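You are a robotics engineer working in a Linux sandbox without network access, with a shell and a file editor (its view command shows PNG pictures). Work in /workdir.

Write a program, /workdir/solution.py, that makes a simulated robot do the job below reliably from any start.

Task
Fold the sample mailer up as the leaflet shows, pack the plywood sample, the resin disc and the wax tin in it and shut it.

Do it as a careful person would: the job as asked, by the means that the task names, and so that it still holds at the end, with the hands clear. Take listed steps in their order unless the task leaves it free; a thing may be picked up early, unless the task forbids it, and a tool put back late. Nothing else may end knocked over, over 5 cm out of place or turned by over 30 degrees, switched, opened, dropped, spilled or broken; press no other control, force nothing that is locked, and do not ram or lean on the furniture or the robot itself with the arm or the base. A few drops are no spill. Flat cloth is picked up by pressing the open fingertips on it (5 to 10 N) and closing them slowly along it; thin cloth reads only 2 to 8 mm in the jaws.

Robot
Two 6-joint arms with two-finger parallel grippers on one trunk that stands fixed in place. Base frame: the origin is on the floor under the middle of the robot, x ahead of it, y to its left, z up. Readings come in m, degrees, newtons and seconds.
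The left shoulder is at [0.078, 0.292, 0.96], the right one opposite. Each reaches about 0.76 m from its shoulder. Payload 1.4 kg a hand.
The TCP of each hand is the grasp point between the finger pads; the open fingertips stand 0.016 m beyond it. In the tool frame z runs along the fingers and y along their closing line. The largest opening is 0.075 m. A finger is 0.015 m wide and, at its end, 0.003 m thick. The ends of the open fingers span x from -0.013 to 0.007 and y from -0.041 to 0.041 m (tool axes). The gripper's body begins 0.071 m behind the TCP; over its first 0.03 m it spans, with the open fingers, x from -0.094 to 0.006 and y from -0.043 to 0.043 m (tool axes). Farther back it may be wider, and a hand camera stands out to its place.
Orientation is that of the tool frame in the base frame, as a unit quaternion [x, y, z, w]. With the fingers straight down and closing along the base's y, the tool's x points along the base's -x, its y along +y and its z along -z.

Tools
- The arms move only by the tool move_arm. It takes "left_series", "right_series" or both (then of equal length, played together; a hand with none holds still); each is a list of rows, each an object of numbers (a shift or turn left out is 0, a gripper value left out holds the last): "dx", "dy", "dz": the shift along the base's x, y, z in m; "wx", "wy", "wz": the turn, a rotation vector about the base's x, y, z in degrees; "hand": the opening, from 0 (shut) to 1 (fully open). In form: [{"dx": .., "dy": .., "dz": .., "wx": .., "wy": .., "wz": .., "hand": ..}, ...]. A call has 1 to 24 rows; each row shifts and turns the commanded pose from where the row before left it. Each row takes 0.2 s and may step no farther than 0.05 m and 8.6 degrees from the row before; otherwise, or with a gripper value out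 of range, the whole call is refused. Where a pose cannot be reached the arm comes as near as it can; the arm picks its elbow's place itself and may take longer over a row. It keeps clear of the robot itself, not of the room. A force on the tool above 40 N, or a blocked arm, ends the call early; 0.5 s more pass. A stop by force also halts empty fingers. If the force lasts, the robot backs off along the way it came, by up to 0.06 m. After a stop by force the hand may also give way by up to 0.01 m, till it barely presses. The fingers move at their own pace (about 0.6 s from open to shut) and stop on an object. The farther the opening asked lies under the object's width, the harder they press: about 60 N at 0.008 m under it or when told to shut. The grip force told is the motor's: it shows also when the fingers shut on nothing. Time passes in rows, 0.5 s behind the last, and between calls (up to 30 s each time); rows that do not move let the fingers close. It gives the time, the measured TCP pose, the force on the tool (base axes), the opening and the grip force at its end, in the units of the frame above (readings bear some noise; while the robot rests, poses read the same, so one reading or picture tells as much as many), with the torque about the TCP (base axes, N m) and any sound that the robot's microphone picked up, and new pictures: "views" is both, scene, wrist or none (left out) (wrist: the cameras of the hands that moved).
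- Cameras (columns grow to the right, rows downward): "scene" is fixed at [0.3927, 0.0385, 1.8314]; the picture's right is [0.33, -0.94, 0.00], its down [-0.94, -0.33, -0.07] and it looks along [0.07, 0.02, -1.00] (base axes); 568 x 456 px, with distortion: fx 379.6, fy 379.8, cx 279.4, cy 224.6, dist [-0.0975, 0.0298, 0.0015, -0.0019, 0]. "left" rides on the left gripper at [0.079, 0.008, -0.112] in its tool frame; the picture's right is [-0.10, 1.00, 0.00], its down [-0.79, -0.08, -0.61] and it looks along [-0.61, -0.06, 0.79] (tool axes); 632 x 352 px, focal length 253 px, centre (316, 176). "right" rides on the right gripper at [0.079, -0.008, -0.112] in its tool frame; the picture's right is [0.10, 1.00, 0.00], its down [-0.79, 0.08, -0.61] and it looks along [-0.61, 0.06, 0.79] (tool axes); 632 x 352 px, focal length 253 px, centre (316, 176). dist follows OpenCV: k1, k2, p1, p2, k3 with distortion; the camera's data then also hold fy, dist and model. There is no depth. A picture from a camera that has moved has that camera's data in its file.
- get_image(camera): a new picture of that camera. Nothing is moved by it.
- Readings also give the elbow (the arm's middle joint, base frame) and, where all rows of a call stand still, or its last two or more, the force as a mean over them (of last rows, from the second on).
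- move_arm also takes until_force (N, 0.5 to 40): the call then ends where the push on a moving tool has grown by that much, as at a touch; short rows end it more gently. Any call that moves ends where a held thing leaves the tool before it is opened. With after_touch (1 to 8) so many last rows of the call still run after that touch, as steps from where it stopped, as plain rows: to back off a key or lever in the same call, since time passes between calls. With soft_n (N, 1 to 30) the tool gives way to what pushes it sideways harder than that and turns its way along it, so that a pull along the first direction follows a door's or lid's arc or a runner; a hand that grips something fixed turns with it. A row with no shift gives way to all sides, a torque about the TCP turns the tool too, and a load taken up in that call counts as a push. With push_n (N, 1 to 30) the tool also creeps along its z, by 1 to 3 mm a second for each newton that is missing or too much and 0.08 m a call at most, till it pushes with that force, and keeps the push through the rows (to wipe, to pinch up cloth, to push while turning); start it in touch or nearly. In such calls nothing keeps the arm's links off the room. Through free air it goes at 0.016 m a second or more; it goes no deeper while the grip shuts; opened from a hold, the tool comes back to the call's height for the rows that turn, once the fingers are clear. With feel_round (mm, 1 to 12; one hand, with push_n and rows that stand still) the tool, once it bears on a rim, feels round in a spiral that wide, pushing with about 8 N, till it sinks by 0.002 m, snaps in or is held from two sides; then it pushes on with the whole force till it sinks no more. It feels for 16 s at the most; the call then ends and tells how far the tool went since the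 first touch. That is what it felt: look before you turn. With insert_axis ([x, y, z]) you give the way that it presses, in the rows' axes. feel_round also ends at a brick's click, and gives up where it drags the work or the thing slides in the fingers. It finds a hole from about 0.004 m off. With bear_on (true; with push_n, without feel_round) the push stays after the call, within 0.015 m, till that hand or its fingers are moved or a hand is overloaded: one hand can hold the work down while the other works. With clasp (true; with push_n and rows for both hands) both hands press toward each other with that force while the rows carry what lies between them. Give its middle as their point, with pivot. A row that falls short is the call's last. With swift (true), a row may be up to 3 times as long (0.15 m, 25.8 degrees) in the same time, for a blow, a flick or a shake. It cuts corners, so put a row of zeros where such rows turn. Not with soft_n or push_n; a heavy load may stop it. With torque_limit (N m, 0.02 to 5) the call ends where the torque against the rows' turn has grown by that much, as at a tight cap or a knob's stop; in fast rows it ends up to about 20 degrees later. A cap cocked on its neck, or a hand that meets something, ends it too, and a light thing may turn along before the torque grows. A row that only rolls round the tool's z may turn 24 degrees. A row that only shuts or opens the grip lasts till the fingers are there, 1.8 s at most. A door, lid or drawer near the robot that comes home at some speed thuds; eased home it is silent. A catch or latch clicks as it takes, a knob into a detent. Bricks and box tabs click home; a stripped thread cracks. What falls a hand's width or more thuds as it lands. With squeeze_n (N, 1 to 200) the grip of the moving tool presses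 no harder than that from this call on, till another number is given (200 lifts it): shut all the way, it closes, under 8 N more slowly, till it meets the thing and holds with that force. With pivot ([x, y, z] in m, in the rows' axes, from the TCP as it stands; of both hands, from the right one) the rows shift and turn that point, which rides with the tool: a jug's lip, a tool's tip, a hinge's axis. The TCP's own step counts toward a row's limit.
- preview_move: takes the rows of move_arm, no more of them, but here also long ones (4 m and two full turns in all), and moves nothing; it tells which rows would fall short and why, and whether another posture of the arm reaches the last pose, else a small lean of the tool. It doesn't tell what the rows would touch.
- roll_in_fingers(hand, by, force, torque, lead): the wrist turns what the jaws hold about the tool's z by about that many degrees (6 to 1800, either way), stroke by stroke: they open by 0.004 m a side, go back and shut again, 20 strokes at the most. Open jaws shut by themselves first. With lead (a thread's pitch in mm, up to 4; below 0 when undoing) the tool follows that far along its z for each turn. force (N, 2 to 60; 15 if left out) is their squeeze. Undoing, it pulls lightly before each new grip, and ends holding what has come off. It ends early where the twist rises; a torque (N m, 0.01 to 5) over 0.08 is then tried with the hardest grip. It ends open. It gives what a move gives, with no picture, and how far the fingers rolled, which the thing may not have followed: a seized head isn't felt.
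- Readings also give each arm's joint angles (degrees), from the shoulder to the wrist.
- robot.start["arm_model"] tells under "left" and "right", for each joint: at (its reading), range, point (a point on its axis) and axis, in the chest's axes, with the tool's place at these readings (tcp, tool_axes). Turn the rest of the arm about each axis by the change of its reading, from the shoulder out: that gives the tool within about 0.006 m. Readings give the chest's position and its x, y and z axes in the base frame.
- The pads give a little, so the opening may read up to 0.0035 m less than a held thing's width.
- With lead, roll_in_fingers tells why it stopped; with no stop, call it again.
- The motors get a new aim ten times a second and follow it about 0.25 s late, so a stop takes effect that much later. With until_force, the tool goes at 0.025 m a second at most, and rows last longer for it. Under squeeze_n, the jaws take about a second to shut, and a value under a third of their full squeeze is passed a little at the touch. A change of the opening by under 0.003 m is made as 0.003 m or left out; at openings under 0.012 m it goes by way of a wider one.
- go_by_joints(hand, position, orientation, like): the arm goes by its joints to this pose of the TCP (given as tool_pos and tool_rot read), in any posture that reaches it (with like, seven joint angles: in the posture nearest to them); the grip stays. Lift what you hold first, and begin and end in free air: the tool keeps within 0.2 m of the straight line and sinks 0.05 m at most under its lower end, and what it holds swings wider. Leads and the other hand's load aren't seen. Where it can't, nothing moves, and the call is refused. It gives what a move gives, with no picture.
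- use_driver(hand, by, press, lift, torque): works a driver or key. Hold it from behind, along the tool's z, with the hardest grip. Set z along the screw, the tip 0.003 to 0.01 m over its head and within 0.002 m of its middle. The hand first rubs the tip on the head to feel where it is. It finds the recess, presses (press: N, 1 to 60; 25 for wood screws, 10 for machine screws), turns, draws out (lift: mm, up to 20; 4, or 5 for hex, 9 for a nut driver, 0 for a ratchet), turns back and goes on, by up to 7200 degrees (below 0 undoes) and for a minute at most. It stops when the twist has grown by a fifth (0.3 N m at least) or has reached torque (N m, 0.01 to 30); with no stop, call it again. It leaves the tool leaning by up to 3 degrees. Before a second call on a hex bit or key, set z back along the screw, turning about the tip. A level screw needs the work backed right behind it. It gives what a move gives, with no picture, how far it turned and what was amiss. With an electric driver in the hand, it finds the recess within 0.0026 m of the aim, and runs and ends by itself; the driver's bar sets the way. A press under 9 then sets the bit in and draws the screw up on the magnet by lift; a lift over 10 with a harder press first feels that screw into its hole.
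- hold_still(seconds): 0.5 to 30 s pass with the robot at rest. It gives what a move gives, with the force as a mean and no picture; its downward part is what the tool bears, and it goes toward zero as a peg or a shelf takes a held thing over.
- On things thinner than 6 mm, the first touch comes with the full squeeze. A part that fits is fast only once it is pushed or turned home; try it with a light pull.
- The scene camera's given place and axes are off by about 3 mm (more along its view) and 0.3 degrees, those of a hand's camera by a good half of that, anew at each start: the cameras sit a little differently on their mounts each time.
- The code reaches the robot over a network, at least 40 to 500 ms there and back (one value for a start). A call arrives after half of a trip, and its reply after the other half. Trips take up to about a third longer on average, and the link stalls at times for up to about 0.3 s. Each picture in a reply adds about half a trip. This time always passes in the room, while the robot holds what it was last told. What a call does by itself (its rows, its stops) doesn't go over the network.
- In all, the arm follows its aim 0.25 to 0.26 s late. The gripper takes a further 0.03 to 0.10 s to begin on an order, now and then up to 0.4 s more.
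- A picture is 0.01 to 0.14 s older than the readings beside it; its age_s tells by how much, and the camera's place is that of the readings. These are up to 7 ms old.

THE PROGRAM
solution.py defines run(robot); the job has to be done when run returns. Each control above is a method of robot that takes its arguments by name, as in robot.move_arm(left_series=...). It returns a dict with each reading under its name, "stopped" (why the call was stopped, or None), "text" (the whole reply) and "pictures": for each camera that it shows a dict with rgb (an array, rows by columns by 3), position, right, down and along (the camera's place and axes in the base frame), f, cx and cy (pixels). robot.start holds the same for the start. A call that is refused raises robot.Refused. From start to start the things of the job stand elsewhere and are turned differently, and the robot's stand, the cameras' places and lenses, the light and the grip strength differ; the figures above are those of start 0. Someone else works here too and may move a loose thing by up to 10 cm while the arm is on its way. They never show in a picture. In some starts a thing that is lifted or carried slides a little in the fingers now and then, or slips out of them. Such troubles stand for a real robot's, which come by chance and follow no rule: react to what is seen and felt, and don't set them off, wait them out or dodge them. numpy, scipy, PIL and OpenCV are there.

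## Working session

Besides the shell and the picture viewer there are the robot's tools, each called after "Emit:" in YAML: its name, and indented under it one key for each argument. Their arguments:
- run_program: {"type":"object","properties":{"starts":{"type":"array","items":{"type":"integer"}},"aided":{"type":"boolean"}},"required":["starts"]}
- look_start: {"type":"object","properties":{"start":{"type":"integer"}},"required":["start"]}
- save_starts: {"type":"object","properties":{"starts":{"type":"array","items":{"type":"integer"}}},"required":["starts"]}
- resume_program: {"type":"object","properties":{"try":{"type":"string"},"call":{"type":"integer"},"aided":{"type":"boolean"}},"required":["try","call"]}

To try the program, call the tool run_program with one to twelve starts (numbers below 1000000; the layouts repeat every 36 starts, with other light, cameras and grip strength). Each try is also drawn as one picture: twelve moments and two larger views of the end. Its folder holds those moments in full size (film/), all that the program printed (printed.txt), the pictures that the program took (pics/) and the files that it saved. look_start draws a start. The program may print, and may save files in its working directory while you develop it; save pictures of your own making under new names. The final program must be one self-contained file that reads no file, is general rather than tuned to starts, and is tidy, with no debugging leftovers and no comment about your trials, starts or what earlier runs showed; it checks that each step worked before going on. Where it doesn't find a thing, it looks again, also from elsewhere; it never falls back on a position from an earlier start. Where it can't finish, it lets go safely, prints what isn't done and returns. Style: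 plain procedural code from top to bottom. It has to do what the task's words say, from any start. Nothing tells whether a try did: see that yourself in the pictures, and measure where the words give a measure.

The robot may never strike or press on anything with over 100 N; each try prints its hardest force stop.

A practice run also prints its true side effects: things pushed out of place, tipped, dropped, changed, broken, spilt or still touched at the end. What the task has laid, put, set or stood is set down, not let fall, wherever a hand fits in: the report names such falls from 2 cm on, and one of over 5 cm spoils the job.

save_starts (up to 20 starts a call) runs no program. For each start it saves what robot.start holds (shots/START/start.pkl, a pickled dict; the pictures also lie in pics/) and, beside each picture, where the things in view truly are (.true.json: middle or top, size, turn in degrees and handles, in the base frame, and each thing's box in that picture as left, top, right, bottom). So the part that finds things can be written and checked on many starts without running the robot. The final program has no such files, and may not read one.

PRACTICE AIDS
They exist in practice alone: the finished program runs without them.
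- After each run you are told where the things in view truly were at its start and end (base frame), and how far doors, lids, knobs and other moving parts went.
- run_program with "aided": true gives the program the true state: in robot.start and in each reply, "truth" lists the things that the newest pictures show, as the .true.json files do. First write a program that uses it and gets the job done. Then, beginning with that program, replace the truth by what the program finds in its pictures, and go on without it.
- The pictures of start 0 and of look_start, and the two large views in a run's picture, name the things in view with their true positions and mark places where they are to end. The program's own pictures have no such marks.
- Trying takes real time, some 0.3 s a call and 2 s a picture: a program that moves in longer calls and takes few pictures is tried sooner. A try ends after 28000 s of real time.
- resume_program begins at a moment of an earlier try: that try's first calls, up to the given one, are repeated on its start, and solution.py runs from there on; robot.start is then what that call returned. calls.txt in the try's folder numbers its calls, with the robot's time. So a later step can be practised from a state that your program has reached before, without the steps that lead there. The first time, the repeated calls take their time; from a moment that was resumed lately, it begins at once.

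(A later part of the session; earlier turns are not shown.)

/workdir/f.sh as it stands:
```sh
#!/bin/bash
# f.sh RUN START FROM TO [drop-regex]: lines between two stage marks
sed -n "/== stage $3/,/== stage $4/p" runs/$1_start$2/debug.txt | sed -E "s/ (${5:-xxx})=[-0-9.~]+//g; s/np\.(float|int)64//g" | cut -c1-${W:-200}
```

```bash
cd /workdir && for s in 27 12 0 3; do echo "=== $s"; W=230 ./f.sh 067 $s 7 8 'LFE|RFE|LBE|RBE|LO|RO|LT|RT|LI|RI' | head -42; done
```

```text
=== 27
    == stage 7
#794 970s/1966 front gripped R [ 49.1 -51.1  36.3] F[-0.4 -1.7 24. ] o3 front=89.7 back=70.8 lid=3.0 LW=30.9 RW=-1.1 M[417.   8. 741.] -90 t0
#795 973s/1975 behind L [119.9 105.1 104.8] F[-0.2  0.4  0.3] o0 front=89.8 back=70.8 lid=3.0 LW=30.9 M[417.   8. 741.] -90 t0
   !! 803 ['stopped in row 1 (left hand): the held thing left the tool; the commanded pose is now the measured one']
#804 986s/2020 pinched L [ 68.7  78.5 105.6] F[0.1 1.7 0.2] o11 front=89.7 lid=13.0 flap=0.9 LW=164.7 M[422.   5. 742.] -94 t0
#808 989s/2035 check left wing front=89.7 back=71.0 lid=4.1 LW=95.3 M[422.   5. 741.] -94 t0
   est  [408.7   3.1 -94.5] front=89~0 back=73~0 LW=96~1 RW=-3~1
#823 1005s/2071 front gripped L [ 47.6 -50.8  35.3] F[-1.2  1.7 23.8] o2 front=89.8 back=71.0 LW=95.2 RW=-1.1 M[421.   5. 741.] -94 t0
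#824 1008s/2080 behind R [117.6 106.5 103.5] F[ 6.9 -0.7 -1.1] o0 front=89.9 back=71.0 lid=4.0 LW=95.2 RW=-1.1 M[421.   5. 742.] -94 t0
#833 1021s/2124 pinched R [ 65.1  77.5 101.2] F[ 1.1 -4.1  1.8] o13 front=89.7 lid=13.4 flap=1.2 RW=162.5 M[427.   8. 742.] -90 t0
#837 1024s/2139 check right wing front=89.9 back=71.4 LW=95.2 RW=93.7 M[427.   8. 742.] -90 t0
   est  [413.2   3.6 -90.3] front=89~0 back=73~0 LW=96~1 RW=92~8
#852 1040s/2175 front gripped L [ 47.3 -50.   35.3] F[ 0.5 -0.5 23.4] o2 front=89.8 back=71.3 LW=95.2 RW=93.7 M[423.   6. 742.] -92 t0
#854 1044s/2183 flap gripped R [ 57.9  44.5 171.9] F[ 0.  -1.1  0.8] o0 front=89.9 back=71.3 lid=3.9 flap=1.1 LW=95.2 RW=93.6 M[423.   6. 742.] -92 t0
#859 1052s/2210 flap bent R [ 57.7  59.  155.8] F[-0.3  0.7  0.9] o0 front=89.9 back=71.3 lid=3.9 flap=1.1 LW=95.2 RW=93.6 M[424.   6. 742.] -92 t0
#869 1061s/2233 check flap lid=3.9 flap=1.1 LW=95.1 RW=93.6 M[424.   6. 741.] -92 t0
   est  [410.5   3.9 -92.3] front=89~0 back=73~0 flap=12~1 LW=96~1 RW=94~4
#882 1076s/2266 front gripped L [ 47.2 -49.6  35.1] F[ 0.2 -0.1 24.2] o2 front=89.8 back=71.3 LW=95.1 RW=93.6 M[423.   6. 742.] -92 t0
#884 1080s/2277 flap gripped R [ 58.6  43.2 170.6] F[0.3 0.2 1.3] o0 front=89.8 back=71.2 lid=3.8 flap=1.1 LW=95.1 RW=93.6 M[423.   6. 742.] -92 t0
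#889 1088s/2303 flap bent R [ 57.5  58.6 155.1] F[-0.6 -0.4  1.3] o0 front=89.8 back=71.2 lid=3.8 flap=1.1 LW=95.1 RW=93.6 M[424.   6. 742.] -92 t0
#899 1097s/2330 check flap lid=3.8 flap=1.1 LW=95.1 RW=93.6 M[424.   6. 741.] -92 t0
   est  [410.4   3.5 -92.4] front=89~0 back=73~0 flap=12~1 LW=96~1 RW=95~3
#911 1111s/2360 front gripped L [ 47.1 -50.4  34.5] F[-2.1  2.9 22.8] o3 front=89.8 back=71.2 LW=95.1 RW=93.6 M[423.   5. 742.] -92 t0
#913 1115s/2372 flap gripped R [ 58.9  42.1 171.4] F[-0.4 -0.6  1. ] o0 front=89.8 back=71.2 lid=3.8 flap=1.1 LW=95.1 RW=93.6 M[423.   5. 742.] -92 t0
#918 1123s/2399 flap bent R [ 57.9  59.1 155.7] F[ 0.  -0.7  1.6] o0 front=89.8 back=71.1 lid=3.8 flap=1.1 LW=95.1 RW=93.6 M[423.   5. 742.] -92 t0
#928 1132s/2424 check flap lid=3.7 flap=1.1 LW=95.1 RW=93.6 M[423.   5. 741.] -92 t0
   est  [410.    2.7 -92.4] front=90~0 back=73~0 flap=12~1 LW=95~1 RW=96~3
    TROUBLE the flap does not stay bent
#945 1154s/2465 front gripped R [ 49.1 -49.   34.3] F[-4.2 -5.5 22.9] o2 front=90.2 back=71.1 lid=3.7 LW=95.1 RW=93.6 M[423.   5. 741.] -92 t0
#946 1157s/2474 behind L [117.8 108.5 106.5] F[ 8.5  0.4 -1.1] o0 front=90.3 back=71.1 lid=3.7 LW=95.1 RW=93.6 M[423.   5. 741.] -92 t0
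#955 1170s/2516 pinched L [ 59.   74.1 106.4] F[ 1.1  0.5 -0.2] o12 front=90.2 lid=10.5 flap=4.8 LW=171.4 M[424.   5. 742.] -92 t0
#959 1173s/2530 check left wing front=90.2 back=71.1 LW=101.5 RW=93.6 M[424.   5. 742.] -92 t0
   est  [411.3   2.8 -93.1] front=90~0 back=72~0 flap=8~1 LW=100~1 RW=95~2
#974 1189s/2564 front gripped L [ 48.1 -48.2  36.2] F[-0.3  1.1 22.6] o2 front=90.0 back=71.1 lid=4.3 LW=101.5 RW=93.5 M[425.   5. 742.] -92 t0
#975 1192s/2573 behind R [116.8 107.3 105.7] F[ 7.7 -0.2 -1. ] o0 front=90.0 back=71.1 lid=4.3 LW=101.5 RW=93.5 M[425.   5. 742.] -93 t0
#984 1210s/2631 pinched R [ 58.1  73.4 105.3] F[ 1.7 -1.   0.3] o13 front=89.9 back=71.1 lid=10.8 flap=4.2 RW=169.8 M[426.   5. 742.] -92 t0
#988 1218s/2660 check right wing front=89.8 back=71.1 LW=101.4 RW=101.8 M[426.   5. 742.] -92 t0
   est  [412.8   1.1 -92.8] front=89~0 back=72~0 flap=6~1 LW=101~1 RW=93~8
#1004 1235s/2699 front gripped L [ 48.8 -48.   36.2] F[-3.6  2.  24.6] o2 front=89.8 back=71.1 lid=4.3 LW=101.4 RW=101.8 M[427.   4. 742.] -93 t0
#1006 1238s/2709 flap gripped R [ 57.6  41.1 173.6] F[-3.5  1.   0.5] o0 front=89.8 back=71.1 lid=4.2 flap=1.4 LW=101.4 RW=101.8 M[427.   4. 742.] -93 t0
#1011 1247s/2734 flap bent R [ 58.4  59.1 155.2] F[ 0.2 -0.4  1.3] o0 front=89.8 back=71.0 lid=4.2 flap=1.4 LW=101.4 RW=101.7 M[428.   4. 742.] -93 t0
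#1021 1255s/2760 check flap lid=4.2 flap=1.4 LW=101.4 RW=101.7 M[428.   4. 741.] -93 t0
=== 12
    == stage 7
#830 1122s/2477 front gripped R [ 49.7 -50.8  37. ] F[-3.2 -4.2 22.1] o2 front=89.5 back=71.4 LW=29.3 RW=-1.1 M[417.  17. 741.] -95 t0
#831 1125s/2487 behind L [115.  104.6 106.7] F[ 9.7  1.  -1.4] o0 front=89.6 back=71.4 lid=0.5 flap=1.1 LW=29.3 M[417.  17. 742.] -95 t0
#840 1138s/2535 pinched L [ 63.   75.2 104.6] F[2.3 2.4 1.7] o13 front=89.6 lid=12.1 flap=1.1 LW=161.2 M[422.  13. 742.] -98 t1
#844 1142s/2553 check left wing front=90.0 back=71.9 LW=92.8 RW=-1.1 M[422.  13. 742.] -98 t1
   est  [414.7  14.5 -98.8] front=89~0 back=73~0 LW=96~8
#859 1159s/2597 front gripped L [ 47.8 -52.5  37.9] F[ 0.   0.7 23.7] o2 front=89.8 back=71.9 lid=0.4 LW=92.7 RW=-1.1 M[415.  15. 742.] -97 t0
#860 1162s/2607 behind R [119.  104.7 105.1] F[ 6.   0.1 -1.4] o0 front=89.8 back=71.8 lid=0.4 LW=92.7 RW=-1.1 M[415.  15. 742.] -97 t0
#869 1175s/2655 pinched R [ 66.3  77.1 103.5] F[ 2.7 -3.9  2.4] o13 front=89.5 lid=10.4 flap=0.9 RW=161.5 M[421.  18. 742.] -93 t0
#873 1179s/2671 check right wing front=89.8 back=71.9 LW=92.7 RW=93.1 M[421.  18. 742.] -93 t1
   est  [413.7  18.4 -94.3] front=89~0 back=73~0 LW=93~4 RW=91~2
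#888 1196s/2715 front gripped L [ 48.1 -52.9  36.7] F[-2.7  4.  23.3] o2 front=89.7 back=71.9 lid=0.6 LW=92.6 RW=93.0 M[414.  17. 742.] -94 t0
#890 1200s/2726 flap gripped R [ 59.8  47.6 175. ] F[ 0.3 -0.3  0.8] o0 front=89.7 back=71.8 lid=0.6 flap=0.9 LW=92.6 RW=93.0 M[414.  16. 742.] -94 t0
#895 1209s/2757 flap bent R [ 57.7  59.3 155.6] F[ 1.1 -0.3  1.4] o0 front=89.7 back=71.8 lid=0.5 flap=0.9 LW=92.6 RW=93.0 M[414.  16. 742.] -94 t0
#905 1218s/2787 check flap lid=0.5 flap=0.9 LW=92.6 RW=93.0 M[414.  16. 741.] -94 t0
   est  [408.7  16.5 -95. ] front=89~0 back=73~0 lid=-2~1 flap=7~1 LW=93~3 RW=92~1
#917 1234s/2822 front gripped L [ 47.7 -52.1  37.2] F[-1.7  1.1 23.5] o2 front=89.6 back=71.8 lid=0.5 LW=92.6 RW=93.0 M[410.  16. 742.] -94 t0
#919 1238s/2835 flap gripped R [ 59.5  50.1 175.6] F[ 1.5 -0.5  1.6] o0 front=89.7 back=71.7 lid=0.5 flap=0.9 LW=92.6 RW=93.0 M[410.  16. 742.] -94 t0
#924 1247s/2866 flap bent R [ 57.9  58.3 154.6] F[0.6 0.8 2.4] o0 front=89.7 back=71.7 lid=0.5 flap=0.9 LW=92.6 RW=93.0 M[411.  16. 742.] -94 t0
#934 1256s/2897 check flap lid=0.5 flap=0.8 LW=92.6 RW=93.0 M[411.  16. 741.] -94 t0
   est  [404.8  16.3 -94.8] front=89~0 back=73~0 lid=-3~1 flap=7~1 LW=93~2 RW=93~1
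#945 1270s/2932 front gripped L [ 48.6 -52.7  36.7] F[ 0.1  0.1 22.6] o2 front=89.8 back=71.7 lid=0.4 LW=92.5 RW=92.9 M[406.  16. 742.] -94 t0
#947 1274s/2946 flap gripped R [ 58.7  50.3 174.3] F[ 4.   0.1 -0.2] o0 front=89.8 back=71.7 lid=0.4 flap=0.8 LW=92.5 RW=92.9 M[406.  16. 742.] -94 t0
#952 1283s/2977 flap bent R [ 57.9  58.2 154.9] F[0.3 0.3 1.1] o0 front=89.8 back=71.6 lid=0.4 flap=0.8 LW=92.5 RW=92.9 M[406.  16. 742.] -94 t0
#962 1293s/3004 check flap lid=0.4 flap=0.8 LW=92.5 RW=92.9 M[406.  16. 741.] -94 t0
   est  [400.   16.3 -94.4] front=90~0 back=73~0 lid=-2~1 flap=6~1 LW=92~2 RW=93~1
    TROUBLE the flap does not stay bent
#979 1317s/3047 front gripped R [ 48.1 -49.3  35.3] F[-1.4 -2.9 22.6] o2 front=90.0 back=71.6 lid=0.4 LW=92.5 RW=92.9 M[403.  16. 741.] -94 t0
#980 1319s/3057 behind L [117.8 109.9 103.7] F[ 7.7  0.7 -0.5] o0 front=90.1 back=71.6 lid=0.4 LW=92.5 RW=92.9 M[403.  16. 741.] -94 t0
#989 1333s/3109 pinched L [ 58.6  75.  103.9] F[-0.9  1.4  0.9] o13 front=90.2 lid=7.9 flap=5.5 LW=171.8 M[405.  15. 742.] -94 t0
#993 1336s/3126 check left wing front=90.2 back=71.6 LW=101.5 RW=92.8 M[405.  16. 742.] -94 t0
   est  [397.8  17.2 -95.6] front=90~0 back=73~0 flap=4~1 LW=96~8 RW=93~1
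#1007 1353s/3168 front gripped L [ 48.8 -47.6  35.5] F[-4.4  3.3 23.2] o2 front=90.2 back=71.6 lid=1.0 LW=101.5 RW=92.8 M[404.  16. 741.] -94 t0
#1008 1356s/3178 behind R [116.9 107.9 104.2] F[ 4.5  1.3 -0.7] o0 front=90.2 back=71.6 lid=1.0 LW=101.5 RW=92.8 M[404.  15. 741.] -94 t0
#1017 1371s/3231 pinched R [ 59.8  75.1 104.9] F[-1.6 -2.5  0.3] o13 front=90.2 lid=10.6 flap=3.6 RW=166.2 M[407.  17. 742.] -93 t0
#1021 1374s/3250 check right wing front=90.1 back=71.8 LW=101.4 RW=98.6 M[407.  16. 742.] -93 t0
   est  [400.5  17.  -93.6] front=90~0 back=73~0 flap=3~1 LW=99~3 RW=97~2
#1035 1390s/3291 front gripped L [ 48.9 -48.7  35. ] F[ 0.   1.5 23.2] o2 front=90.0 back=71.7 lid=0.8 LW=101.4 RW=98.5 M[406.  17. 741.] -93 t0
#1037 1394s/3303 flap gripped R [ 57.5  49.  173.8] F[ 0.2 -0.4  0. ] o0 front=90.1 back=71.7 lid=0.8 flap=1.4 LW=101.4 RW=98.5 M[406.  16. 742.] -93 t0
#1042 1403s/3327 flap bent R [ 57.8  58.4 154.7] F[-0.1  0.  -0.1] o0 front=90.1 back=71.7 lid=0.8 flap=1.4 LW=101.4 RW=98.5 M[407.  16. 742.] -93 t0
#1052 1413s/3351 check flap lid=0.8 flap=1.4 LW=101.4 RW=98.5 M[407.  16. 741.] -93 t0
   est  [400.6  16.8 -93.3] front=90~0 back=73~0 flap=6~1 LW=99~2 RW=98~1
=== 0
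    == stage 7
#632 797s/1654 front gripped R [ 48.2 -49.4  39. ] F[-2.3 -2.7 24.3] o3 front=90.0 back=89.3 lid=-1.2 LW=24.0 RW=-0.7 M[408.  16. 741.] -87 t0
#633 800s/1661 behind L [114.9  80.6 107.8] F[ 0.4 -0.1 -1.7] o0 front=90.0 back=89.3 lid=-1.2 LW=24.0 RW=-0.7 M[408.  16. 741.] -87 t0
#642 812s/1700 pinched L [ 58.3  44.4 108.1] F[-1.4 -0.6 -1.4] o13 front=90.1 lid=-1.2 flap=0.8 LW=162.9 M[408.  16. 741.] -87 t0
#646 815s/1714 check left wing front=90.1 back=89.2 lid=-1.3 LW=94.1 RW=-0.7 M[408.  17. 742.] -87 t0
   est  [411.7  12.7 -87.2] front=90~0 back=88~0 LW=95~8
#661 832s/1748 front gripped L [ 47.8 -47.6  34.3] F[-0.3  2.  24.3] o3 front=89.9 back=89.3 lid=-1.2 LW=94.1 RW=-0.7 M[408.  16. 742.] -87 t0
#662 834s/1756 behind R [115.5  78.6 112.7] F[ 2.4  0.3 -0.6] o0 front=89.9 back=89.4 LW=94.1 RW=-0.7 M[408.  16. 742.] -87 t0
#671 848s/1799 pinched R [ 59.2  44.4 111.8] F[1.7 0.  0.5] o13 front=89.8 lid=1.6 flap=0.8 LW=94.1 RW=163.8 M[409.  16. 742.] -87 t0
#675 851s/1813 check right wing front=89.8 back=89.5 lid=1.4 LW=94.1 RW=94.5 M[409.  16. 742.] -87 t0
   est  [408.3  10.8 -85.1] front=90~0 back=89~0 LW=94~5 RW=94~8
#689 867s/1847 front gripped L [ 47.  -47.6  36.1] F[ 0.   0.5 22.3] o3 front=89.8 back=89.5 lid=1.4 LW=94.0 RW=94.5 M[408.  16. 742.] -87 t0
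#691 870s/1858 flap gripped R [ 56.6  53.9 177.8] F[3.  0.3 1.2] o2 front=89.8 back=89.6 flap=-3.6 LW=94.0 RW=94.5 M[408.  16. 742.] -87 t0
#696 879s/1891 flap bent R [ 57.5  57.7 155.3] F[-3.   0.1  4.8] o2 front=89.9 back=84.6 lid=-12.7 flap=84.2 LW=94.0 RW=94.5 M[408.  16. 741.] -87 t0
#706 888s/1917 check flap back=89.3 lid=-1.4 flap=43.2 LW=94.0 RW=94.5 M[408.  16. 741.] -87 t0
   est  [413.1  11.5 -86.8] front=91~0 back=89~0 flap=44~1 LW=96~4 RW=86~2
   checkpoint 706
    == stage 8
=== 3
    == stage 7
#672 816s/1693 front gripped R [ 48.  -47.7  35.4] F[-1.1 -0.5 23.5] o2 front=89.8 back=89.4 lid=-1.3 LW=22.0 RW=-0.8 M[402.  -4. 741.] -91 t0
#673 818s/1700 behind L [115.2  78.4 110.8] F[ 7.5  0.  -1.2] o0 front=89.9 back=89.4 lid=-1.3 LW=22.0 RW=-0.8 M[403.  -4. 742.] -91 t0
#682 832s/1743 pinched L [ 55.9  42.9 111.1] F[-0.1  0.5  0.1] o13 front=90.0 lid=-1.1 flap=0.7 LW=163.8 M[403.  -4. 742.] -91 t0
#686 835s/1756 check left wing front=90.0 back=90.0 lid=-0.9 LW=93.2 RW=-0.7 M[403.  -4. 742.] -91 t0
   est  [407.4   2.3 -91.8] front=89~0 back=88~0 LW=93~2
#700 850s/1791 front gripped L [ 45.6 -50.8  38.4] F[-0.1  1.2 23.2] o2 front=89.8 back=90.0 lid=-0.9 LW=93.1 RW=-0.7 M[401.  -3. 742.] -91 t0
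#701 852s/1799 behind R [114.4  80.4 109.9] F[ 5.2  0.1 -0.4] o0 front=89.8 back=90.0 lid=-0.9 LW=93.1 RW=-0.7 M[401.  -4. 742.] -91 t0
#710 864s/1835 pinched R [ 57.1  44.7 109. ] F[-1.2 -1.6 -1.1] o11 front=89.9 lid=-0.7 flap=0.7 LW=93.1 RW=166.1 M[401.  -4. 742.] -91 t0
#714 867s/1849 check right wing front=89.9 back=89.3 lid=-0.8 LW=93.1 RW=95.5 M[401.  -4. 742.] -91 t0
   est  [406.5   1.6 -90. ] front=89~0 back=89~0 LW=93~2 RW=93~8
#728 882s/1883 front gripped L [ 46.9 -50.5  36.4] F[-2.1  2.4 23.4] o2 front=89.8 back=89.4 lid=-0.7 LW=93.1 RW=95.5 M[399.  -4. 742.] -90 t0
#730 885s/1893 flap gripped R [ 55.5  52.5 174.2] F[ 0.7 -0.1  1.1] o2 front=89.9 back=89.4 lid=-1.7 flap=-0.3 LW=93.1 RW=95.5 M[399.  -4. 741.] -90 t0
#735 894s/1926 flap bent R [ 57.3  59.  154.5] F[-3.2  0.4  2.3] o2 front=89.9 back=84.4 lid=-12.7 flap=82.7 LW=93.1 RW=95.5 M[400.  -4. 741.] -90 t0
#745 902s/1951 check flap lid=-1.1 flap=43.2 LW=93.1 RW=95.4 M[400.  -4. 741.] -90 t0
   est  [406.2   2.9 -89.4] front=89~0 back=89~0 flap=43~1 LW=93~1 RW=94~3
   checkpoint 745
    == stage 8
```

```bash
cd /workdir && for s in 21 12; do echo "=== $s"; W=210 ./f.sh 067 $s 5 6 'LFE|RFE|lid|flap' | grep -v '^   pic' | head -100; done
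```

```text
=== 21
    == stage 5
#401 425s/907 side front=72.3 back=64.0 RBE=87.7 RW=0.3 RT=1.1 M[394.   6. 741.] -94 t0
   est  [389.   14.1 -93.4] front=82~3 back=62~0 LBE=86~1 LW=32~0 RBE=88~1
#411 434s/926 push 24 touch 3.1 level 2.3 L [213.3 -20.1   5.5] F[-2.9  8.8  9.2] o60 front=72.3 back=64.0 LBE=85.9 LT=0.4 LI=1.8 RBE=87.7 RT=1.1 M[395.   6. 741.] -94 t0
#413 438s/932 up L [175.8 -19.4  66.8] F[ 0.7  0.2 -0.3] o60 front=72.3 back=64.0 LBE=85.9 LT=3.4 RBE=87.7 RT=1.1 M[395.   6. 741.] -94 t0
#415 439s/936 free L [229.3 -19.4  45.9] F[-0.4  0.2  0.8] o60 front=72.3 back=64.0 LBE=85.9 LT=3.4 RBE=87.7 RT=1.1 M[395.   6. 741.] -94 t0
   est  [390.8  13.2 -93.2] front=83~3 back=63~0 LBE=86~1 LW=32~0 LT=3~3 RBE=88~1
#423 446s/951 push 26 touch 3.6 level 3.7 L [213.2 -18.    5.7] F[-4.  10.3 13.5] o60 front=72.3 back=64.0 LBE=85.9 LT=2.6 LI=2.9 RBE=87.7 RT=1.1 M[395.   6. 741.] -94 t0
#425 449s/957 up L [182.5 -17.1  67.4] F[ 1.4  2.3 -0.7] o60 front=72.3 back=64.0 LBE=85.9 LO=9.9 LT=37.0 LI=16.5 RBE=87.7 RT=1.1 M[396.   6. 741.] -94 t0
#427 450s/962 free L [230.5 -18.2  46.4] F[-0.2 -0.1  2.4] o60 front=72.3 back=64.0 LBE=85.9 LT=14.5 LI=3.2 RBE=87.7 RT=1.1 M[396.   7. 741.] -94 t0
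   est  [391.9  13.1 -93. ] front=83~3 back=63~0 LBE=85~1 LW=32~0 LT=17~3 RBE=88~1
#431 458s/976 over L [107.6 -17.3  19.6] F[-0.6  2.2  2.4] o70 front=72.3 back=64.2 LBE=97.7 LT=156.2 LI=12.1 RBE=87.7 RT=1.1 M[396.   7. 741.] -94 t0
#435 461s/985 side front=72.3 back=64.2 LW=31.3 LT=89.2 LI=5.2 RBE=87.7 RT=1.1 M[396.   7. 741.] -94 t0
   est  [390.4  14.4 -92.7] front=83~3 back=63~0 LBE=85~1 LW=32~0 LO=5~1 LT=89~4 RBE=88~1
#437 466s/995 gripped L [154.5 -13.4  37.2] F[0.2 0.  0.2] o2 front=72.3 back=64.2 LBE=86.0 LW=31.3 LT=86.1 LI=4.1 RBE=87.7 RT=1.1 M[396.   7. 741.] -94 t0
#439 470s/1004 raised L [107.4 -12.1  92.5] F[ 0.5  1.3 -1. ] o2 front=72.3 back=64.2 LBE=86.0 LW=31.2 LO=72.1 LT=27.8 LI=-1.0 RBE=87.7 M[397.   8. 741.] -94 t0
#445 474s/1017 side front=72.3 back=64.2 LO=36.9 LT=53.9 LI=2.4 RBE=87.7 RT=1.1 M[397.   8. 741.] -94 t0
   est  [391.2  15.5 -92.8] front=83~3 back=63~0 LBE=85~1 LW=32~0 LO=39~1 LT=58~5 LI=-4~5 RBE=88~1
#451 484s/1037 held L [ 64.4  48.3 170.1] F[6.8 0.3 0.5] o0 front=72.3 back=85.1 LW=31.2 LI=2.4 RBE=87.7 RW=-1.3 RT=1.1 M[396.   9. 741.] -92 t0
#459 496s/1061 held L [ 38.2 -50.6  48.9] F[-3.2  1.   1.1] o0 front=92.1 back=80.7 LBE=85.9 LO=36.5 LT=54.0 LI=2.4 RBE=87.7 RT=1.0 M[396.  10. 741.] -92 t0
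#462 501s/1070 squared front=83.5 back=80.7 LW=31.2 LT=54.0 LI=2.4 RBE=87.7 RW=-1.3 RT=1.0 M[396.  10. 741.] -92 t0
#465 502s/1077 side front=83.5 back=80.7 LW=31.2 LT=54.0 LI=2.4 RBE=87.7 RW=-1.2 RT=1.0 M[397.  10. 741.] -92 t0
   est  [392.7  16.9 -91.3] front=81~4 back=80~2 LBE=85~1 LW=32~0 LO=39~1 LT=59~4 LI=-5~5 RBE=88~1
#466 505s/1082 before L [146.2 -10.2  21.9] F[0.7 5.1 7.4] o55 front=83.5 back=68.6 LBE=85.9 LW=31.2 LO=69.1 LT=67.9 LI=-8.4 RBE=87.7 RW=-1.2 RT=1.0 M[397.  10. 741.] -92 t0
#477 squeezed fr=84.2 bk=68.2 O=90.2 T=68.7 I=111.4 tab x=91.87 z=2.58 open 8.8 grip 30 F[ 2.1 -2.9  1.2] tip [93.6  2.  12.2]
   !! 482 ['heard: click']
#484 dragged 17 fr=86.1 bk=68.2 O=90.4 T=94.0 I=86.5 tab x=91.85 z=-0.42 open 9.2 grip 20 F[-8.4  3.4 26.9] tip [93.6  6.1 16.3]
#491 dragged 17 fr=88.3 bk=68.2 O=90.4 T=94.0 I=86.5 tab x=91.85 z=-0.42 open 9.5 grip 17 F[-7.8  2.9 21.9] tip [93.6  6.7 14.8]
#493 open fr=88.3 bk=68.2 O=89.5 T=93.0 I=86.3 tab x=90.57 z=-0.19 open 30.4 grip 0 F[ 2.9 -3.3 -2.8] tip [92.2  1.9 19.9]
#499 541s/1165 locked ['left'] LBE=89.2 LW=55.8 LO=89.5 LT=93.0 LI=86.3 RW=-1.2 RT=1.0 M[398.  10. 741.] -93 t0
   est  [396.1  16.7 -91.1] front=88~2 back=73~1 LBE=90~2 LW=39~3 LO=87~1 LT=90~2 LI=90~2 RBE=88~1 RW=-3~1
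#514 552s/1190 side front=88.3 back=68.2 LBE=89.2 LW=55.8 LO=89.5 LT=93.0 LI=86.3 RT=1.0 M[399.  10. 741.] -93 t0
   est  [396.   16.8 -91.1] front=88~2 back=72~1 LBE=89~2 LW=43~2 LO=88~0 LT=90~2 LI=90~2 RBE=88~1 RW=-3~1
#525 562s/1211 push 24 touch 1.2 level 0.2 R [214.8 -19.7   2.6] F[-3.8 -9.7 12.4] o60 front=88.4 back=68.2 LBE=89.2 LO=89.5 LT=93.0 LI=86.2 RBE=87.6 RT=0.8 RI=1.9 M[399.   9. 741.] -93 t0
#527 565s/1218 up R [184.6 -19.2  64.7] F[ 1.3 -3.  -0.5] o60 front=88.4 back=68.2 LBE=89.2 LO=89.5 LT=93.0 LI=86.2 RBE=87.6 RO=9.4 RT=35.2 RI=17.6 M[400.   9. 741.] -93 t0
#529 566s/1222 free R [232.1 -19.3  48.6] F[0.2 1.1 1.5] o60 front=88.4 back=68.2 LBE=89.2 LW=55.8 LO=89.5 LT=93.0 LI=86.2 RT=13.4 RI=4.0 M[400.   9. 741.] -93 t0
   est  [396.5  16.9 -91.6] front=88~2 back=72~0 LBE=89~2 LW=43~2 LO=88~0 LT=90~2 LI=90~2 RBE=88~1 RW=-3~1 RT=16~3 RI=2~3
#533 574s/1237 over R [110.8 -19.8  19.8] F[-1.1 -1.9  1.9] o70 front=88.4 back=68.2 LBE=89.2 LO=89.5 LT=93.1 LI=86.2 RBE=91.4 RT=150.5 RI=13.7 M[400.   9. 741.] -93 t0
#537 577s/1247 side front=88.4 back=68.2 LBE=89.2 LW=55.8 LO=89.5 LT=93.1 LI=86.2 RT=85.6 RI=6.3 M[400.   9. 741.] -93 t0
   est  [397.3  16.9 -91.5] front=88~2 back=72~0 LBE=89~2 LW=43~2 LO=88~0 LT=90~2 LI=90~2 RBE=88~1 RW=-3~1 RO=2~1 RT=89~4
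#539 581s/1255 gripped R [157.3 -13.3  37.6] F[1.3 0.3 0.5] o2 front=88.4 back=68.2 LBE=89.2 LW=55.8 LO=89.5 LT=93.1 LI=86.2 RBE=87.7 RT=83.9 RI=5.8 M[400.   8. 741.] -93 t0
#541 585s/1266 raised R [109.9 -13.1  92.7] F[-0.8 -2.4 -4.1] o2 front=88.4 back=68.2 LBE=89.2 LO=89.5 LT=93.1 LI=86.2 RBE=87.7 RO=72.1 RT=25.9 RI=0.4 M[401.   7. 742.] -93 t0
#547 590s/1281 side front=88.4 back=68.2 LBE=89.2 LW=55.8 LO=89.5 LT=93.1 LI=86.2 RO=36.7 RT=51.4 RI=3.5 M[401.   7. 741.] -93 t0
   est  [398.2  15.  -91.4] front=88~2 back=72~0 LBE=89~2 LW=43~2 LO=88~0 LT=90~2 LI=90~2 RBE=88~1 RW=-3~1 RO=38~1 RT=61~4 RI=-7~5
#548 593s/1286 before R [148.6 -16.4  17.1] F[-0.2 -0.6 -1.7] o54 front=88.5 back=68.2 LBE=89.2 LW=55.8 LO=89.5 LT=93.1 LI=86.2 RBE=87.7 RO=52.1 RT=95.1 RI=7.2 M[401.   7. 741.] -93 t0
#559 squeezed fr=88.5 bk=68.0 O=90.0 T=72.6 I=107.6 tab x=91.82 z=2.16 open 8.4 grip 59 F[3.  2.5 0.1] tip [93.8  0.6 13.3]
   !! 560 ['heard: click']
#566 dragged 17 fr=89.0 bk=68.0 O=90.4 T=94.0 I=86.5 tab x=91.85 z=-0.42 open 9.5 grip 16 F[-9.2 -3.1 20.6] tip [95.1  4.6 15.8]
#573 dragged 17 fr=89.2 bk=68.0 O=90.4 T=93.9 I=86.5 tab x=91.74 z=-0.41 open 9.5 grip 16 F[-7.5 -2.1 20.2] tip [95.1  3.8 17. ]
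#575 open fr=89.3 bk=68.0 O=89.5 T=93.4 I=85.9 tab x=90.58 z=-0.24 open 30.4 grip 0 F[ 1.4  0.3 -1.1] tip [92.5 -1.2 20.6]
#581 624s/1361 locked ['left', 'right'] front=89.3 LBE=89.2 LW=55.8 LO=89.5 LT=93.1 LI=86.2 RBE=89.2 RW=-1.1 RO=89.5 RT=93.4 RI=85.9 M[403.   6. 741.] -93 t0
   est  [401.1  13.8 -91.4] front=88~2 back=72~0 LBE=89~2 LW=54~1 LO=88~0 LT=90~2 LI=90~2 RBE=90~2 RW=-3~1 RO=88~1 RT=90~2 RI=90~2
   checkpoint 581
    == stage 6
=== 12
    == stage 5
#403 532s/1141 side front=71.8 back=63.5 RBE=89.5 RT=1.1 M[400.  -1. 741.] -89 t0
   est  [393.4  -0.  -89.7] front=73~0 back=62~0 LBE=85~1 LW=28~0 RBE=89~1
#415 545s/1170 push 24 touch 2.0 level 0.7 L [214.7 -21.6   3.8] F[-4.6 10.4 12.9] o60 front=71.9 back=63.5 LBE=84.7 LT=0.6 LI=1.1 RBE=89.5 RT=1.0 M[401.   0. 741.] -89 t0
#417 549s/1178 up L [177.6 -21.8  65.3] F[-0.3 -0.4 -0.1] o60 front=71.9 back=63.5 LBE=84.7 LT=3.4 LI=0.6 RBE=89.5 RT=1.0 M[401.   0. 741.] -89 t0
#419 551s/1182 free L [230.9 -20.9  47.5] F[ 0.3 -0.8  3.2] o60 front=71.9 back=63.5 LBE=84.7 LT=3.4 LI=0.7 RBE=89.5 RT=1.0 M[401.   0. 741.] -89 t0
   est  [394.4   0.3 -89.4] front=73~0 back=62~0 LBE=85~1 LW=28~0 LT=4~3 RBE=89~1
#428 561s/1204 push 26 touch 1.8 level 0.5 L [213.7 -21.2   4.7] F[-3.  10.5  8.6] o60 front=71.9 back=63.5 LBE=84.7 LT=4.3 LI=2.6 RBE=89.5 RT=1.0 M[402.   0. 741.] -89 t0
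#430 565s/1213 up L [184.1 -21.   65.2] F[-0.5  2.3 -0.8] o60 front=71.9 back=63.5 LBE=84.7 LO=15.5 LT=28.3 LI=16.5 RBE=89.5 RT=1.0 M[402.   0. 741.] -89 t0
#432 566s/1217 free L [231.3 -21.7  46.6] F[ 1.2 -0.2  3.2] o60 front=71.9 back=63.5 LBE=84.7 LO=0.8 LT=10.2 LI=3.7 RBE=89.5 RT=1.0 M[402.   1. 741.] -89 t0
   est  [395.    0.4 -89.3] front=73~0 back=62~0 LBE=85~1 LW=28~0 LT=13~3 RBE=89~1
#436 575s/1235 over L [110.5 -20.3  21.6] F[-1.   1.4  2.2] o70 front=71.9 back=63.7 LBE=90.8 LO=0.9 LT=150.7 LI=12.0 RBE=89.5 RT=1.0 M[402.   1. 741.] -89 t0
#440 578s/1246 side front=71.7 back=63.7 LT=86.4 LI=5.6 RBE=89.5 RT=1.0 M[403.   1. 741.] -89 t0
   est  [395.2   1.6 -89.4] front=73~0 back=62~0 LBE=85~1 LW=28~0 LO=3~1 LT=89~4 LI=3~4 RBE=89~1
#442 584s/1256 gripped L [154.9 -15.   39.3] F[ 1.8 -1.7 -0.1] o2 front=71.7 back=63.7 LBE=84.8 LO=1.1 LT=83.9 LI=5.2 RBE=89.5 RT=1.0 M[403.   1. 741.] -89 t0
#444 588s/1267 raised L [108.9 -15.5  93.6] F[-0.4  1.6 -3.7] o2 front=71.7 back=63.7 LBE=84.8 LW=25.1 LO=71.2 LT=26.7 RBE=89.5 M[403.   2. 742.] -88 t0
#450 594s/1284 side front=71.7 back=63.7 LO=36.7 LT=51.7 LI=2.8 RBE=89.5 RT=1.0 M[404.   2. 741.] -89 t0
   est  [396.3   3.8 -89.5] front=73~0 back=62~0 LBE=85~1 LW=28~0 LO=38~1 LT=59~5 LI=-5~5 RBE=89~1
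#456 606s/1311 held L [ 63.5  47.  170.3] F[5.8 0.1 0.6] o0 front=71.8 back=87.4 LW=25.1 LI=2.8 RBE=89.4 RW=-1.8 RT=1.0 M[403.   3. 741.] -88 t0
#464 620s/1341 held L [ 38.8 -51.3  48.3] F[-3.2  1.1  0.4] o0 front=90.3 back=80.9 LBE=84.8 LO=36.5 LT=51.8 LI=2.8 RBE=89.4 RT=1.0 M[404.   4. 741.] -88 t0
#467 625s/1351 squared front=83.4 back=80.9 LW=25.1 LT=51.8 LI=2.8 RBE=89.4 RW=-1.4 RT=1.0 M[404.   4. 741.] -88 t0
#470 627s/1360 side front=83.4 back=80.9 LW=25.1 LT=51.8 LI=2.8 RBE=89.4 RW=-1.4 RT=0.9 M[404.   4. 741.] -88 t0
   est  [395.5   4.9 -89.2] front=85~1 back=76~1 LBE=85~1 LW=28~0 LO=38~1 LT=59~4 LI=-5~5 RBE=89~1
#476 638s/1381 held L [ 63.9  47.  170.3] F[ 5.4 -0.6  0.2] o0 front=83.3 back=88.4 LW=25.1 LI=2.9 RBE=89.4 RW=-1.5 RT=0.9 M[404.   5. 741.] -87 t0
#484 652s/1410 held L [ 38.4 -51.8  49.5] F[-2.1  0.9  0.5] o0 front=89.0 back=80.9 LBE=84.7 LO=36.2 LT=51.8 LI=2.9 RBE=89.4 RT=0.9 M[404.   5. 741.] -87 t0
#487 656s/1420 squared front=83.4 back=80.9 LW=25.1 LT=51.8 LI=2.9 RBE=89.4 RW=-1.4 RT=0.9 M[404.   5. 741.] -87 t0
#490 659s/1429 side front=83.4 back=80.9 LW=25.1 LT=51.8 LI=2.9 RBE=89.4 RW=-1.4 RT=0.9 M[404.   5. 741.] -87 t0
   est  [395.1   6.5 -88.5] front=86~1 back=75~1 LBE=85~1 LW=28~0 LO=38~1 LT=59~4 LI=-5~4 RBE=89~1
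#491 662s/1434 before L [148.5 -16.8  16.6] F[1.3 0.8 0.6] o54 front=83.4 back=75.2 LBE=84.7 LW=25.1 LO=54.1 LT=92.9 LI=6.4 RBE=89.4 RW=-1.4 RT=0.9 M[404.   5. 741.] -87 t0
#502 squeezed fr=83.3 bk=75.5 O=90.0 T=67.5 I=112.5 tab x=91.83 z=2.74 open 8.3 grip 59 F[ 3.8 -3.8 -0.4] tip [91.5  0.6 12.8]
#508 dragged 17 fr=83.3 bk=75.6 O=90.2 T=69.3 I=110.7 tab x=91.74 z=2.52 open 8.9 grip 27 F[-10.2   3.6  28.6] tip [92.4  0.5 21.4]
#513 dragged 17 fr=83.2 bk=75.9 O=90.4 T=69.1 I=110.9 tab x=91.75 z=2.52 open 8.9 grip 30 F[-12.9   5.6  27.9] tip [92.4 -1.6 26.3]
#518 dragged 24 fr=83.2 bk=76.2 O=90.4 T=69.4 I=110.6 tab x=91.73 z=2.48 open 8.9 grip 27 F[-10.8   2.9  28.1] tip [92.6 -2.1 27.1]
#527 pressed fr=83.2 bk=75.7 O=57.4 T=56.3 I=60.9 tab x=67.74 z=62.05 open 0.0 grip 45 F[-4.4 -0.9 12.4] tip [83.2 -8.8 64.1]
#533 dragged 24 fr=86.8 bk=80.8 O=-0.2 T=105.1 I=27.5 tab x=114.51 z=51.48 open 16.6 grip 20 F[-8.6  3.7 31.3] tip [119.8  -2.1  28. ]
#543 pressed fr=82.9 bk=77.2 O=23.3 T=77.9 I=17.2 tab x=121.97 z=83.09 open 0.0 grip 45 F[-0.4  0.2  2.9] tip [88.1 -9.5 51.3]
#546 open fr=82.9 bk=77.2 O=23.3 T=77.9 I=17.2 tab x=121.97 z=83.09 open 30.0 grip 0 F[ 0.   0.3 -1.1] tip [90.7 -3.3 63.1]
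    guess {'left outer': 20, 'left top': 75, 'left inner': 3} 8651
#550 734s/1612 side front=82.9 back=77.2 LW=29.6 LT=77.9 LI=17.2 RBE=89.3 RW=-1.3 RT=0.8 M[407.   6. 741.] -88 t0
   est  [396.8   7.1 -88.4] front=86~1 back=74~1 LBE=85~1 LW=28~0 LO=26~2 LT=81~4 LI=10~4 RBE=89~1
#552 739s/1622 gripped L [155.7 -16.8  38.2] F[-0.1  1.  -0.2] o0 front=82.9 back=77.2 LBE=84.8 LW=29.6 LO=13.0 LT=77.7 LI=17.0 RBE=89.3 RW=-1.3 RT=0.8 M[407.   6. 741.] -88 t0
#554 744s/1631 raised L [105.9 -16.3  94.1] F[-1.5  0.8  0.4] o0 front=82.9 back=77.2 LBE=84.8 LW=29.5 LO=17.2 LT=77.7 LI=17.0 RBE=89.3 M[407.   6. 741.] -88 t0
#560 750s/1647 side front=82.9 back=77.2 LW=29.5 LT=77.7 LI=17.0 RBE=89.3 RW=-1.3 RT=0.8 M[407.   6. 741.] -87 t0
   est  [398.2   7.5 -87.7] front=86~1 back=73~1 LBE=85~1 LW=28~0 LO=17~1 LT=80~5 LI=11~5 RBE=89~1
#562 755s/1657 gripped L [132.4  -7.7  45.4] F[ 0.2 -4.   3.5] o1 front=81.4 back=77.0 LBE=84.6 LW=29.5 LT=76.9 LI=65.4 RBE=89.2 RW=-1.3 RT=0.7 M[410.  23. 742.] -90 t0
#564 760s/1667 raised L [106.  -16.8  93.9] F[-1.9  2.   0.8] o0 front=81.2 back=77.0 LBE=84.6 LW=29.5 LO=13.3 LI=17.9 RBE=89.2 RT=0.7 M[410.  23. 741.] -90 t0
    guess {'left outer': 2, 'left top': 88, 'left inner': 5} 7560
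    guess {'left outer': 20, 'left top': 75, 'left inner': 3} 1187
    sought [436.  44. -60.] 0.0 near [400.4  23.9 -89.7] 0.54
#573 766s/1691 side front=80.9 back=77.0 LW=29.5 LT=77.7 LI=17.9 RBE=89.2 RW=-1.3 RT=0.7 M[410.  23. 741.] -90 t0
   est  [400.4  23.9 -89.7] front=86~1 back=72~1 LBE=85~1 LW=28~0 LO=18~1 LT=79~5 LI=12~5 RBE=89~1
#575 774s/1704 gripped L [154.4 -17.7  37.1] F[-1.6  1.3  0.2] o2 front=80.6 back=77.0 LBE=84.6 LW=29.5 LO=11.4 LT=66.5 LI=11.8 RBE=89.2 RW=-1.3 RT=0.7 M[410.  23. 742.] -90 t0
#577 778s/1716 raised L [107.5 -17.2  92.7] F[-0.9  1.6 -1.6] o2 front=79.4 back=77.0 LBE=84.6 LW=29.5 LO=69.1 LT=34.9 LI=-9.3 RBE=89.2 RO=3.4 M[411.  23. 747.] -90 t3
#583 784s/1733 side front=78.7 back=76.9 LW=29.5 LT=58.4 LI=4.5 RBE=89.2 RW=-1.2 RO=0.8 RT=0.7 M[409.  23. 741.] -89 t0
   est  [401.2  22.1 -90.1] front=86~1 back=72~1 LBE=85~1 LW=28~0 LO=28~1 LT=63~5 RBE=89~1
#589 795s/1758 held L [ 64.6  44.9 170.1] F[-0.9  0.3 -0.8] o0 front=77.9 back=90.2 LW=29.5 RBE=89.2 RW=-2.8 RO=0.8 RT=0.7 M[407.  23. 741.] -88 t0
#597 809s/1785 held L [ 38.4 -51.1  48.8] F[-2.6  0.3  0. ] o0 front=83.1 back=80.0 LBE=84.6 LO=27.0 LI=4.6 RBE=89.2 RW=-1.3 RO=0.7 RT=0.7 M[413.  21. 741.] -92 t0
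#600 814s/1796 squared front=81.9 back=79.9 LT=58.4 LI=4.6 RBE=89.2 RW=-1.3 RO=0.7 RT=0.7 M[413.  21. 741.] -92 t0
#603 816s/1804 side front=81.7 back=79.9 LW=29.5 LT=58.4 LI=4.6 RBE=89.2 RW=-1.3 RO=0.7 RT=0.7 M[413.  21. 741.] -92 t0
   est  [403.9  21.6 -91.8] front=85~1 back=77~1 LBE=85~1 LW=28~0 LO=28~1 LT=63~4 RBE=89~1
#605 822s/1816 gripped L [151.9 -17.9  36.8] F[-0.2 -0.1 -0.1] o2 front=81.1 back=79.5 LBE=84.5 LW=29.5 LO=21.8 LT=56.1 LI=11.4 RBE=89.2 RW=-1.3 RO=0.6 RT=0.7 M[413.  22. 742.] -91 t0
#607 827s/1827 raised L [107.1 -18.1  91.9] F[ 0.3  2.4 -3.1] o2 front=80.0 back=75.3 LBE=84.5 LW=29.6 LO=68.6 LT=31.4 LI=-8.1 RBE=89.2 RO=6.1 M[413.  22. 752.] -91 t6
#613 832s/1844 side front=79.5 back=75.2 LW=29.5 LT=55.5 LI=5.3 RBE=89.2 RW=-1.3 RO=0.7 RT=0.7 M[411.  22. 741.] -90 t0
   est  [405.4  20.6 -91.1] front=85~1 back=77~1 LBE=85~1 LW=28~0 LO=29~1 LT=64~5 LI=-3~5 RBE=89~1
#614 836s/1849 before L [148.5 -18.3  16.5] F[0.5 0.6 3.3] o54 front=79.4 back=75.2 LBE=84.5 LW=29.5 LO=40.8 LT=89.5 LI=23.9 RBE=89.2 RW=-1.3 RO=0.7 RT=0.6 M[411.  22. 741.] -90 t0
#625 squeezed fr=79.1 bk=73.3 O=90.0 T=66.4 I=113.6 tab x=91.88 z=2.86 open 8.3 grip 59 F[ 1.5 -0.9 -0.3] tip [92.3 -0.2 13.3]
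#630 dragged 17 fr=79.1 bk=73.3 O=90.4 T=70.7 I=109.4 tab x=91.78 z=2.34 open 8.7 grip 38 F[-13.2   5.4  28.5] tip [93.3 -2.9 27. ]
   !! 637 ['heard: click']
#637 dragged 17 fr=79.2 bk=73.1 O=90.4 T=79.5 I=100.9 tab x=91.83 z=1.31 open 9.3 grip 22 F[-9.9  3.6 24.1] tip [92.9  0.9 16.3]
#642 dragged 17 fr=85.9 bk=72.9 O=90.4 T=80.4 I=100.0 tab x=91.81 z=1.21 open 8.9 grip 35 F[-14.7   4.7  29.3] tip [93.5 -4.  26.6]
#644 open fr=86.1 bk=72.9 O=89.5 T=80.7 I=98.5 tab x=90.56 z=1.29 open 29.8 grip 0 F[-0.8  0.  -2.3] tip [91.5 -3.9 31. ]
#650 880s/1959 locked ['left'] LBE=89.3 LW=29.5 LO=89.5 LT=80.7 LI=98.5 RBE=89.1 RW=-1.2 RO=0.5 RT=0.6 M[412.  20. 741.] -92 t0
   est  [406.3  20.2 -92. ] front=86~1 back=74~1 LBE=90~2 LW=29~1 LO=89~1 LT=90~2 LI=90~2 RBE=89~1
#665 897s/1990 side front=88.0 back=72.8 LBE=89.3 LW=29.5 LO=89.5 LT=80.7 LI=98.5 RT=0.6 M[412.  19. 741.] -92 t0
   est  [406.7  19.8 -92.2] front=85~1 back=74~0 LBE=90~2 LW=29~1 LO=90~0 LT=90~2 LI=90~2 RBE=88~1
#676 909s/2016 push 24 touch 1.8 level 0.9 R [215.6 -24.1   3.7] F[-3.7 -8.6  8.2] o60 front=88.3 back=72.8 LBE=89.3 LO=89.5 LT=80.7 LI=98.5 RBE=89.1 RT=0.5 RI=1.6 M[413.  19. 741.] -92 t0
#678 913s/2024 up R [186.9 -23.8  64.8] F[ 1.3 -3.1 -1.4] o60 front=88.3 back=72.8 LBE=89.3 LO=89.5 LT=80.7 LI=98.5 RBE=89.1 RO=8.8 RT=34.8 RI=16.5 M[413.  19. 741.] -92 t0
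#680 915s/2029 free R [232.7 -22.8  46.8] F[-0.3  0.3  2.2] o60 front=88.3 back=72.8 LBE=89.3 LW=29.5 LO=89.5 LT=80.7 LI=98.5 RT=13.5 RI=2.8 M[413.  19. 741.] -92 t0
   est  [407.1  19.8 -92.5] front=85~1 back=74~0 LBE=90~2 LW=29~1 LO=90~0 LT=90~2 LI=90~2 RBE=88~1 RT=15~3 RI=2~3
#684 923s/2048 over R [112.7 -22.8  20.8] F[-0.6 -1.1  2.1] o70 front=88.9 back=72.8 LBE=89.3 LO=89.5 LT=80.9 LI=98.3 RBE=93.1 RT=152.0 RI=11.0 M[414.  18. 741.] -92 t0
#688 927s/2062 side front=88.9 back=72.8 LBE=89.3 LW=29.5 LO=89.5 LT=80.9 LI=98.3 RT=87.4 RI=5.3 M[414.  18. 741.] -92 t0
   est  [408.4  19.  -92.7] front=85~1 back=74~0 LBE=90~2 LW=29~1 LO=90~0 LT=90~2 LI=90~2 RBE=88~1 RT=88~4 RI=3~4
#690 933s/2076 gripped R [157.6 -16.4  37.9] F[1.  1.2 0.4] o2 front=88.9 back=72.8 LBE=89.3 LW=29.5 LO=89.5 LT=80.9 LI=98.3 RBE=89.5 RT=83.9 RI=5.6 M[414.  18. 741.] -92 t0
#692 938s/2090 raised R [111.4 -17.   92.9] F[-0.8 -2.1 -2.8] o2 front=87.6 back=72.8 LBE=89.3 LO=89.5 LT=81.0 LI=98.2 RBE=89.5 RO=70.4 RT=28.0 RI=-0.5 M[414.  17. 741.] -92 t0
#698 943s/2108 side front=87.9 back=72.8 LBE=89.3 LW=29.4 LO=89.5 LT=81.0 LI=98.2 RO=35.4 RT=53.0 RI=2.5 M[415.  17. 741.] -92 t0
   est  [409.1  17.  -93. ] front=85~1 back=74~0 LBE=90~2 LW=29~1 LO=90~0 LT=90~2 LI=90~2 RBE=88~1 RO=36~1 RT=59~4 RI=-5~5
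#699 947s/2115 before R [150.9 -19.   17.4] F[-0.4 -0.6  3.9] o54 front=88.0 back=72.8 LBE=89.3 LW=29.4 LO=89.5 LT=81.0 LI=98.2 RBE=89.5 RO=48.6 RT=94.5 RI=6.1 M[415.  17. 741.] -92 t0
#710 squeezed fr=88.2 bk=nan O=90.0 T=67.2 I=112.8 tab x=91.84 z=2.77 open 8.3 grip 59 F[3.2 3.  0.3] tip [93.8 -0.7 13.2]
   !! 714 ['heard: click']
#717 dragged 17 fr=89.1 bk=nan O=90.0 T=88.2 I=92.3 tab x=91.82 z=0.32 open 9.3 grip 12 F[-5.5 -1.6 14. ] tip [95.2  1.4 15.7]
#724 dragged 17 fr=89.3 bk=nan O=90.4 T=89.9 I=90.6 tab x=91.83 z=0.07 open 9.3 grip 16 F[-6.5 -2.  19. ] tip [95.3  1.6 16.7]
#726 open fr=89.4 bk=nan O=89.6 T=89.1 I=90.2 tab x=90.57 z=0.27 open 30.1 grip 0 F[-0.4 -0.2 -0.8] tip [95.9 -3.8 20.2]
#732 984s/2213 locked ['left', 'right'] front=89.4 LBE=89.2 LW=29.4 LO=89.6 LT=81.1 LI=98.1 RBE=89.2 RW=-1.1 RO=89.5 RT=89.1 RI=90.2 M[417.  15. 741.] -92 t0
   est  [411.4  16.  -92.9] front=88~1 back=73~0 LBE=90~2 LW=29~1 LO=90~0 LT=90~2 LI=90~2 RBE=90~2 RO=87~1 RT=90~2 RI=90~2
   checkpoint 732
    == stage 6
```

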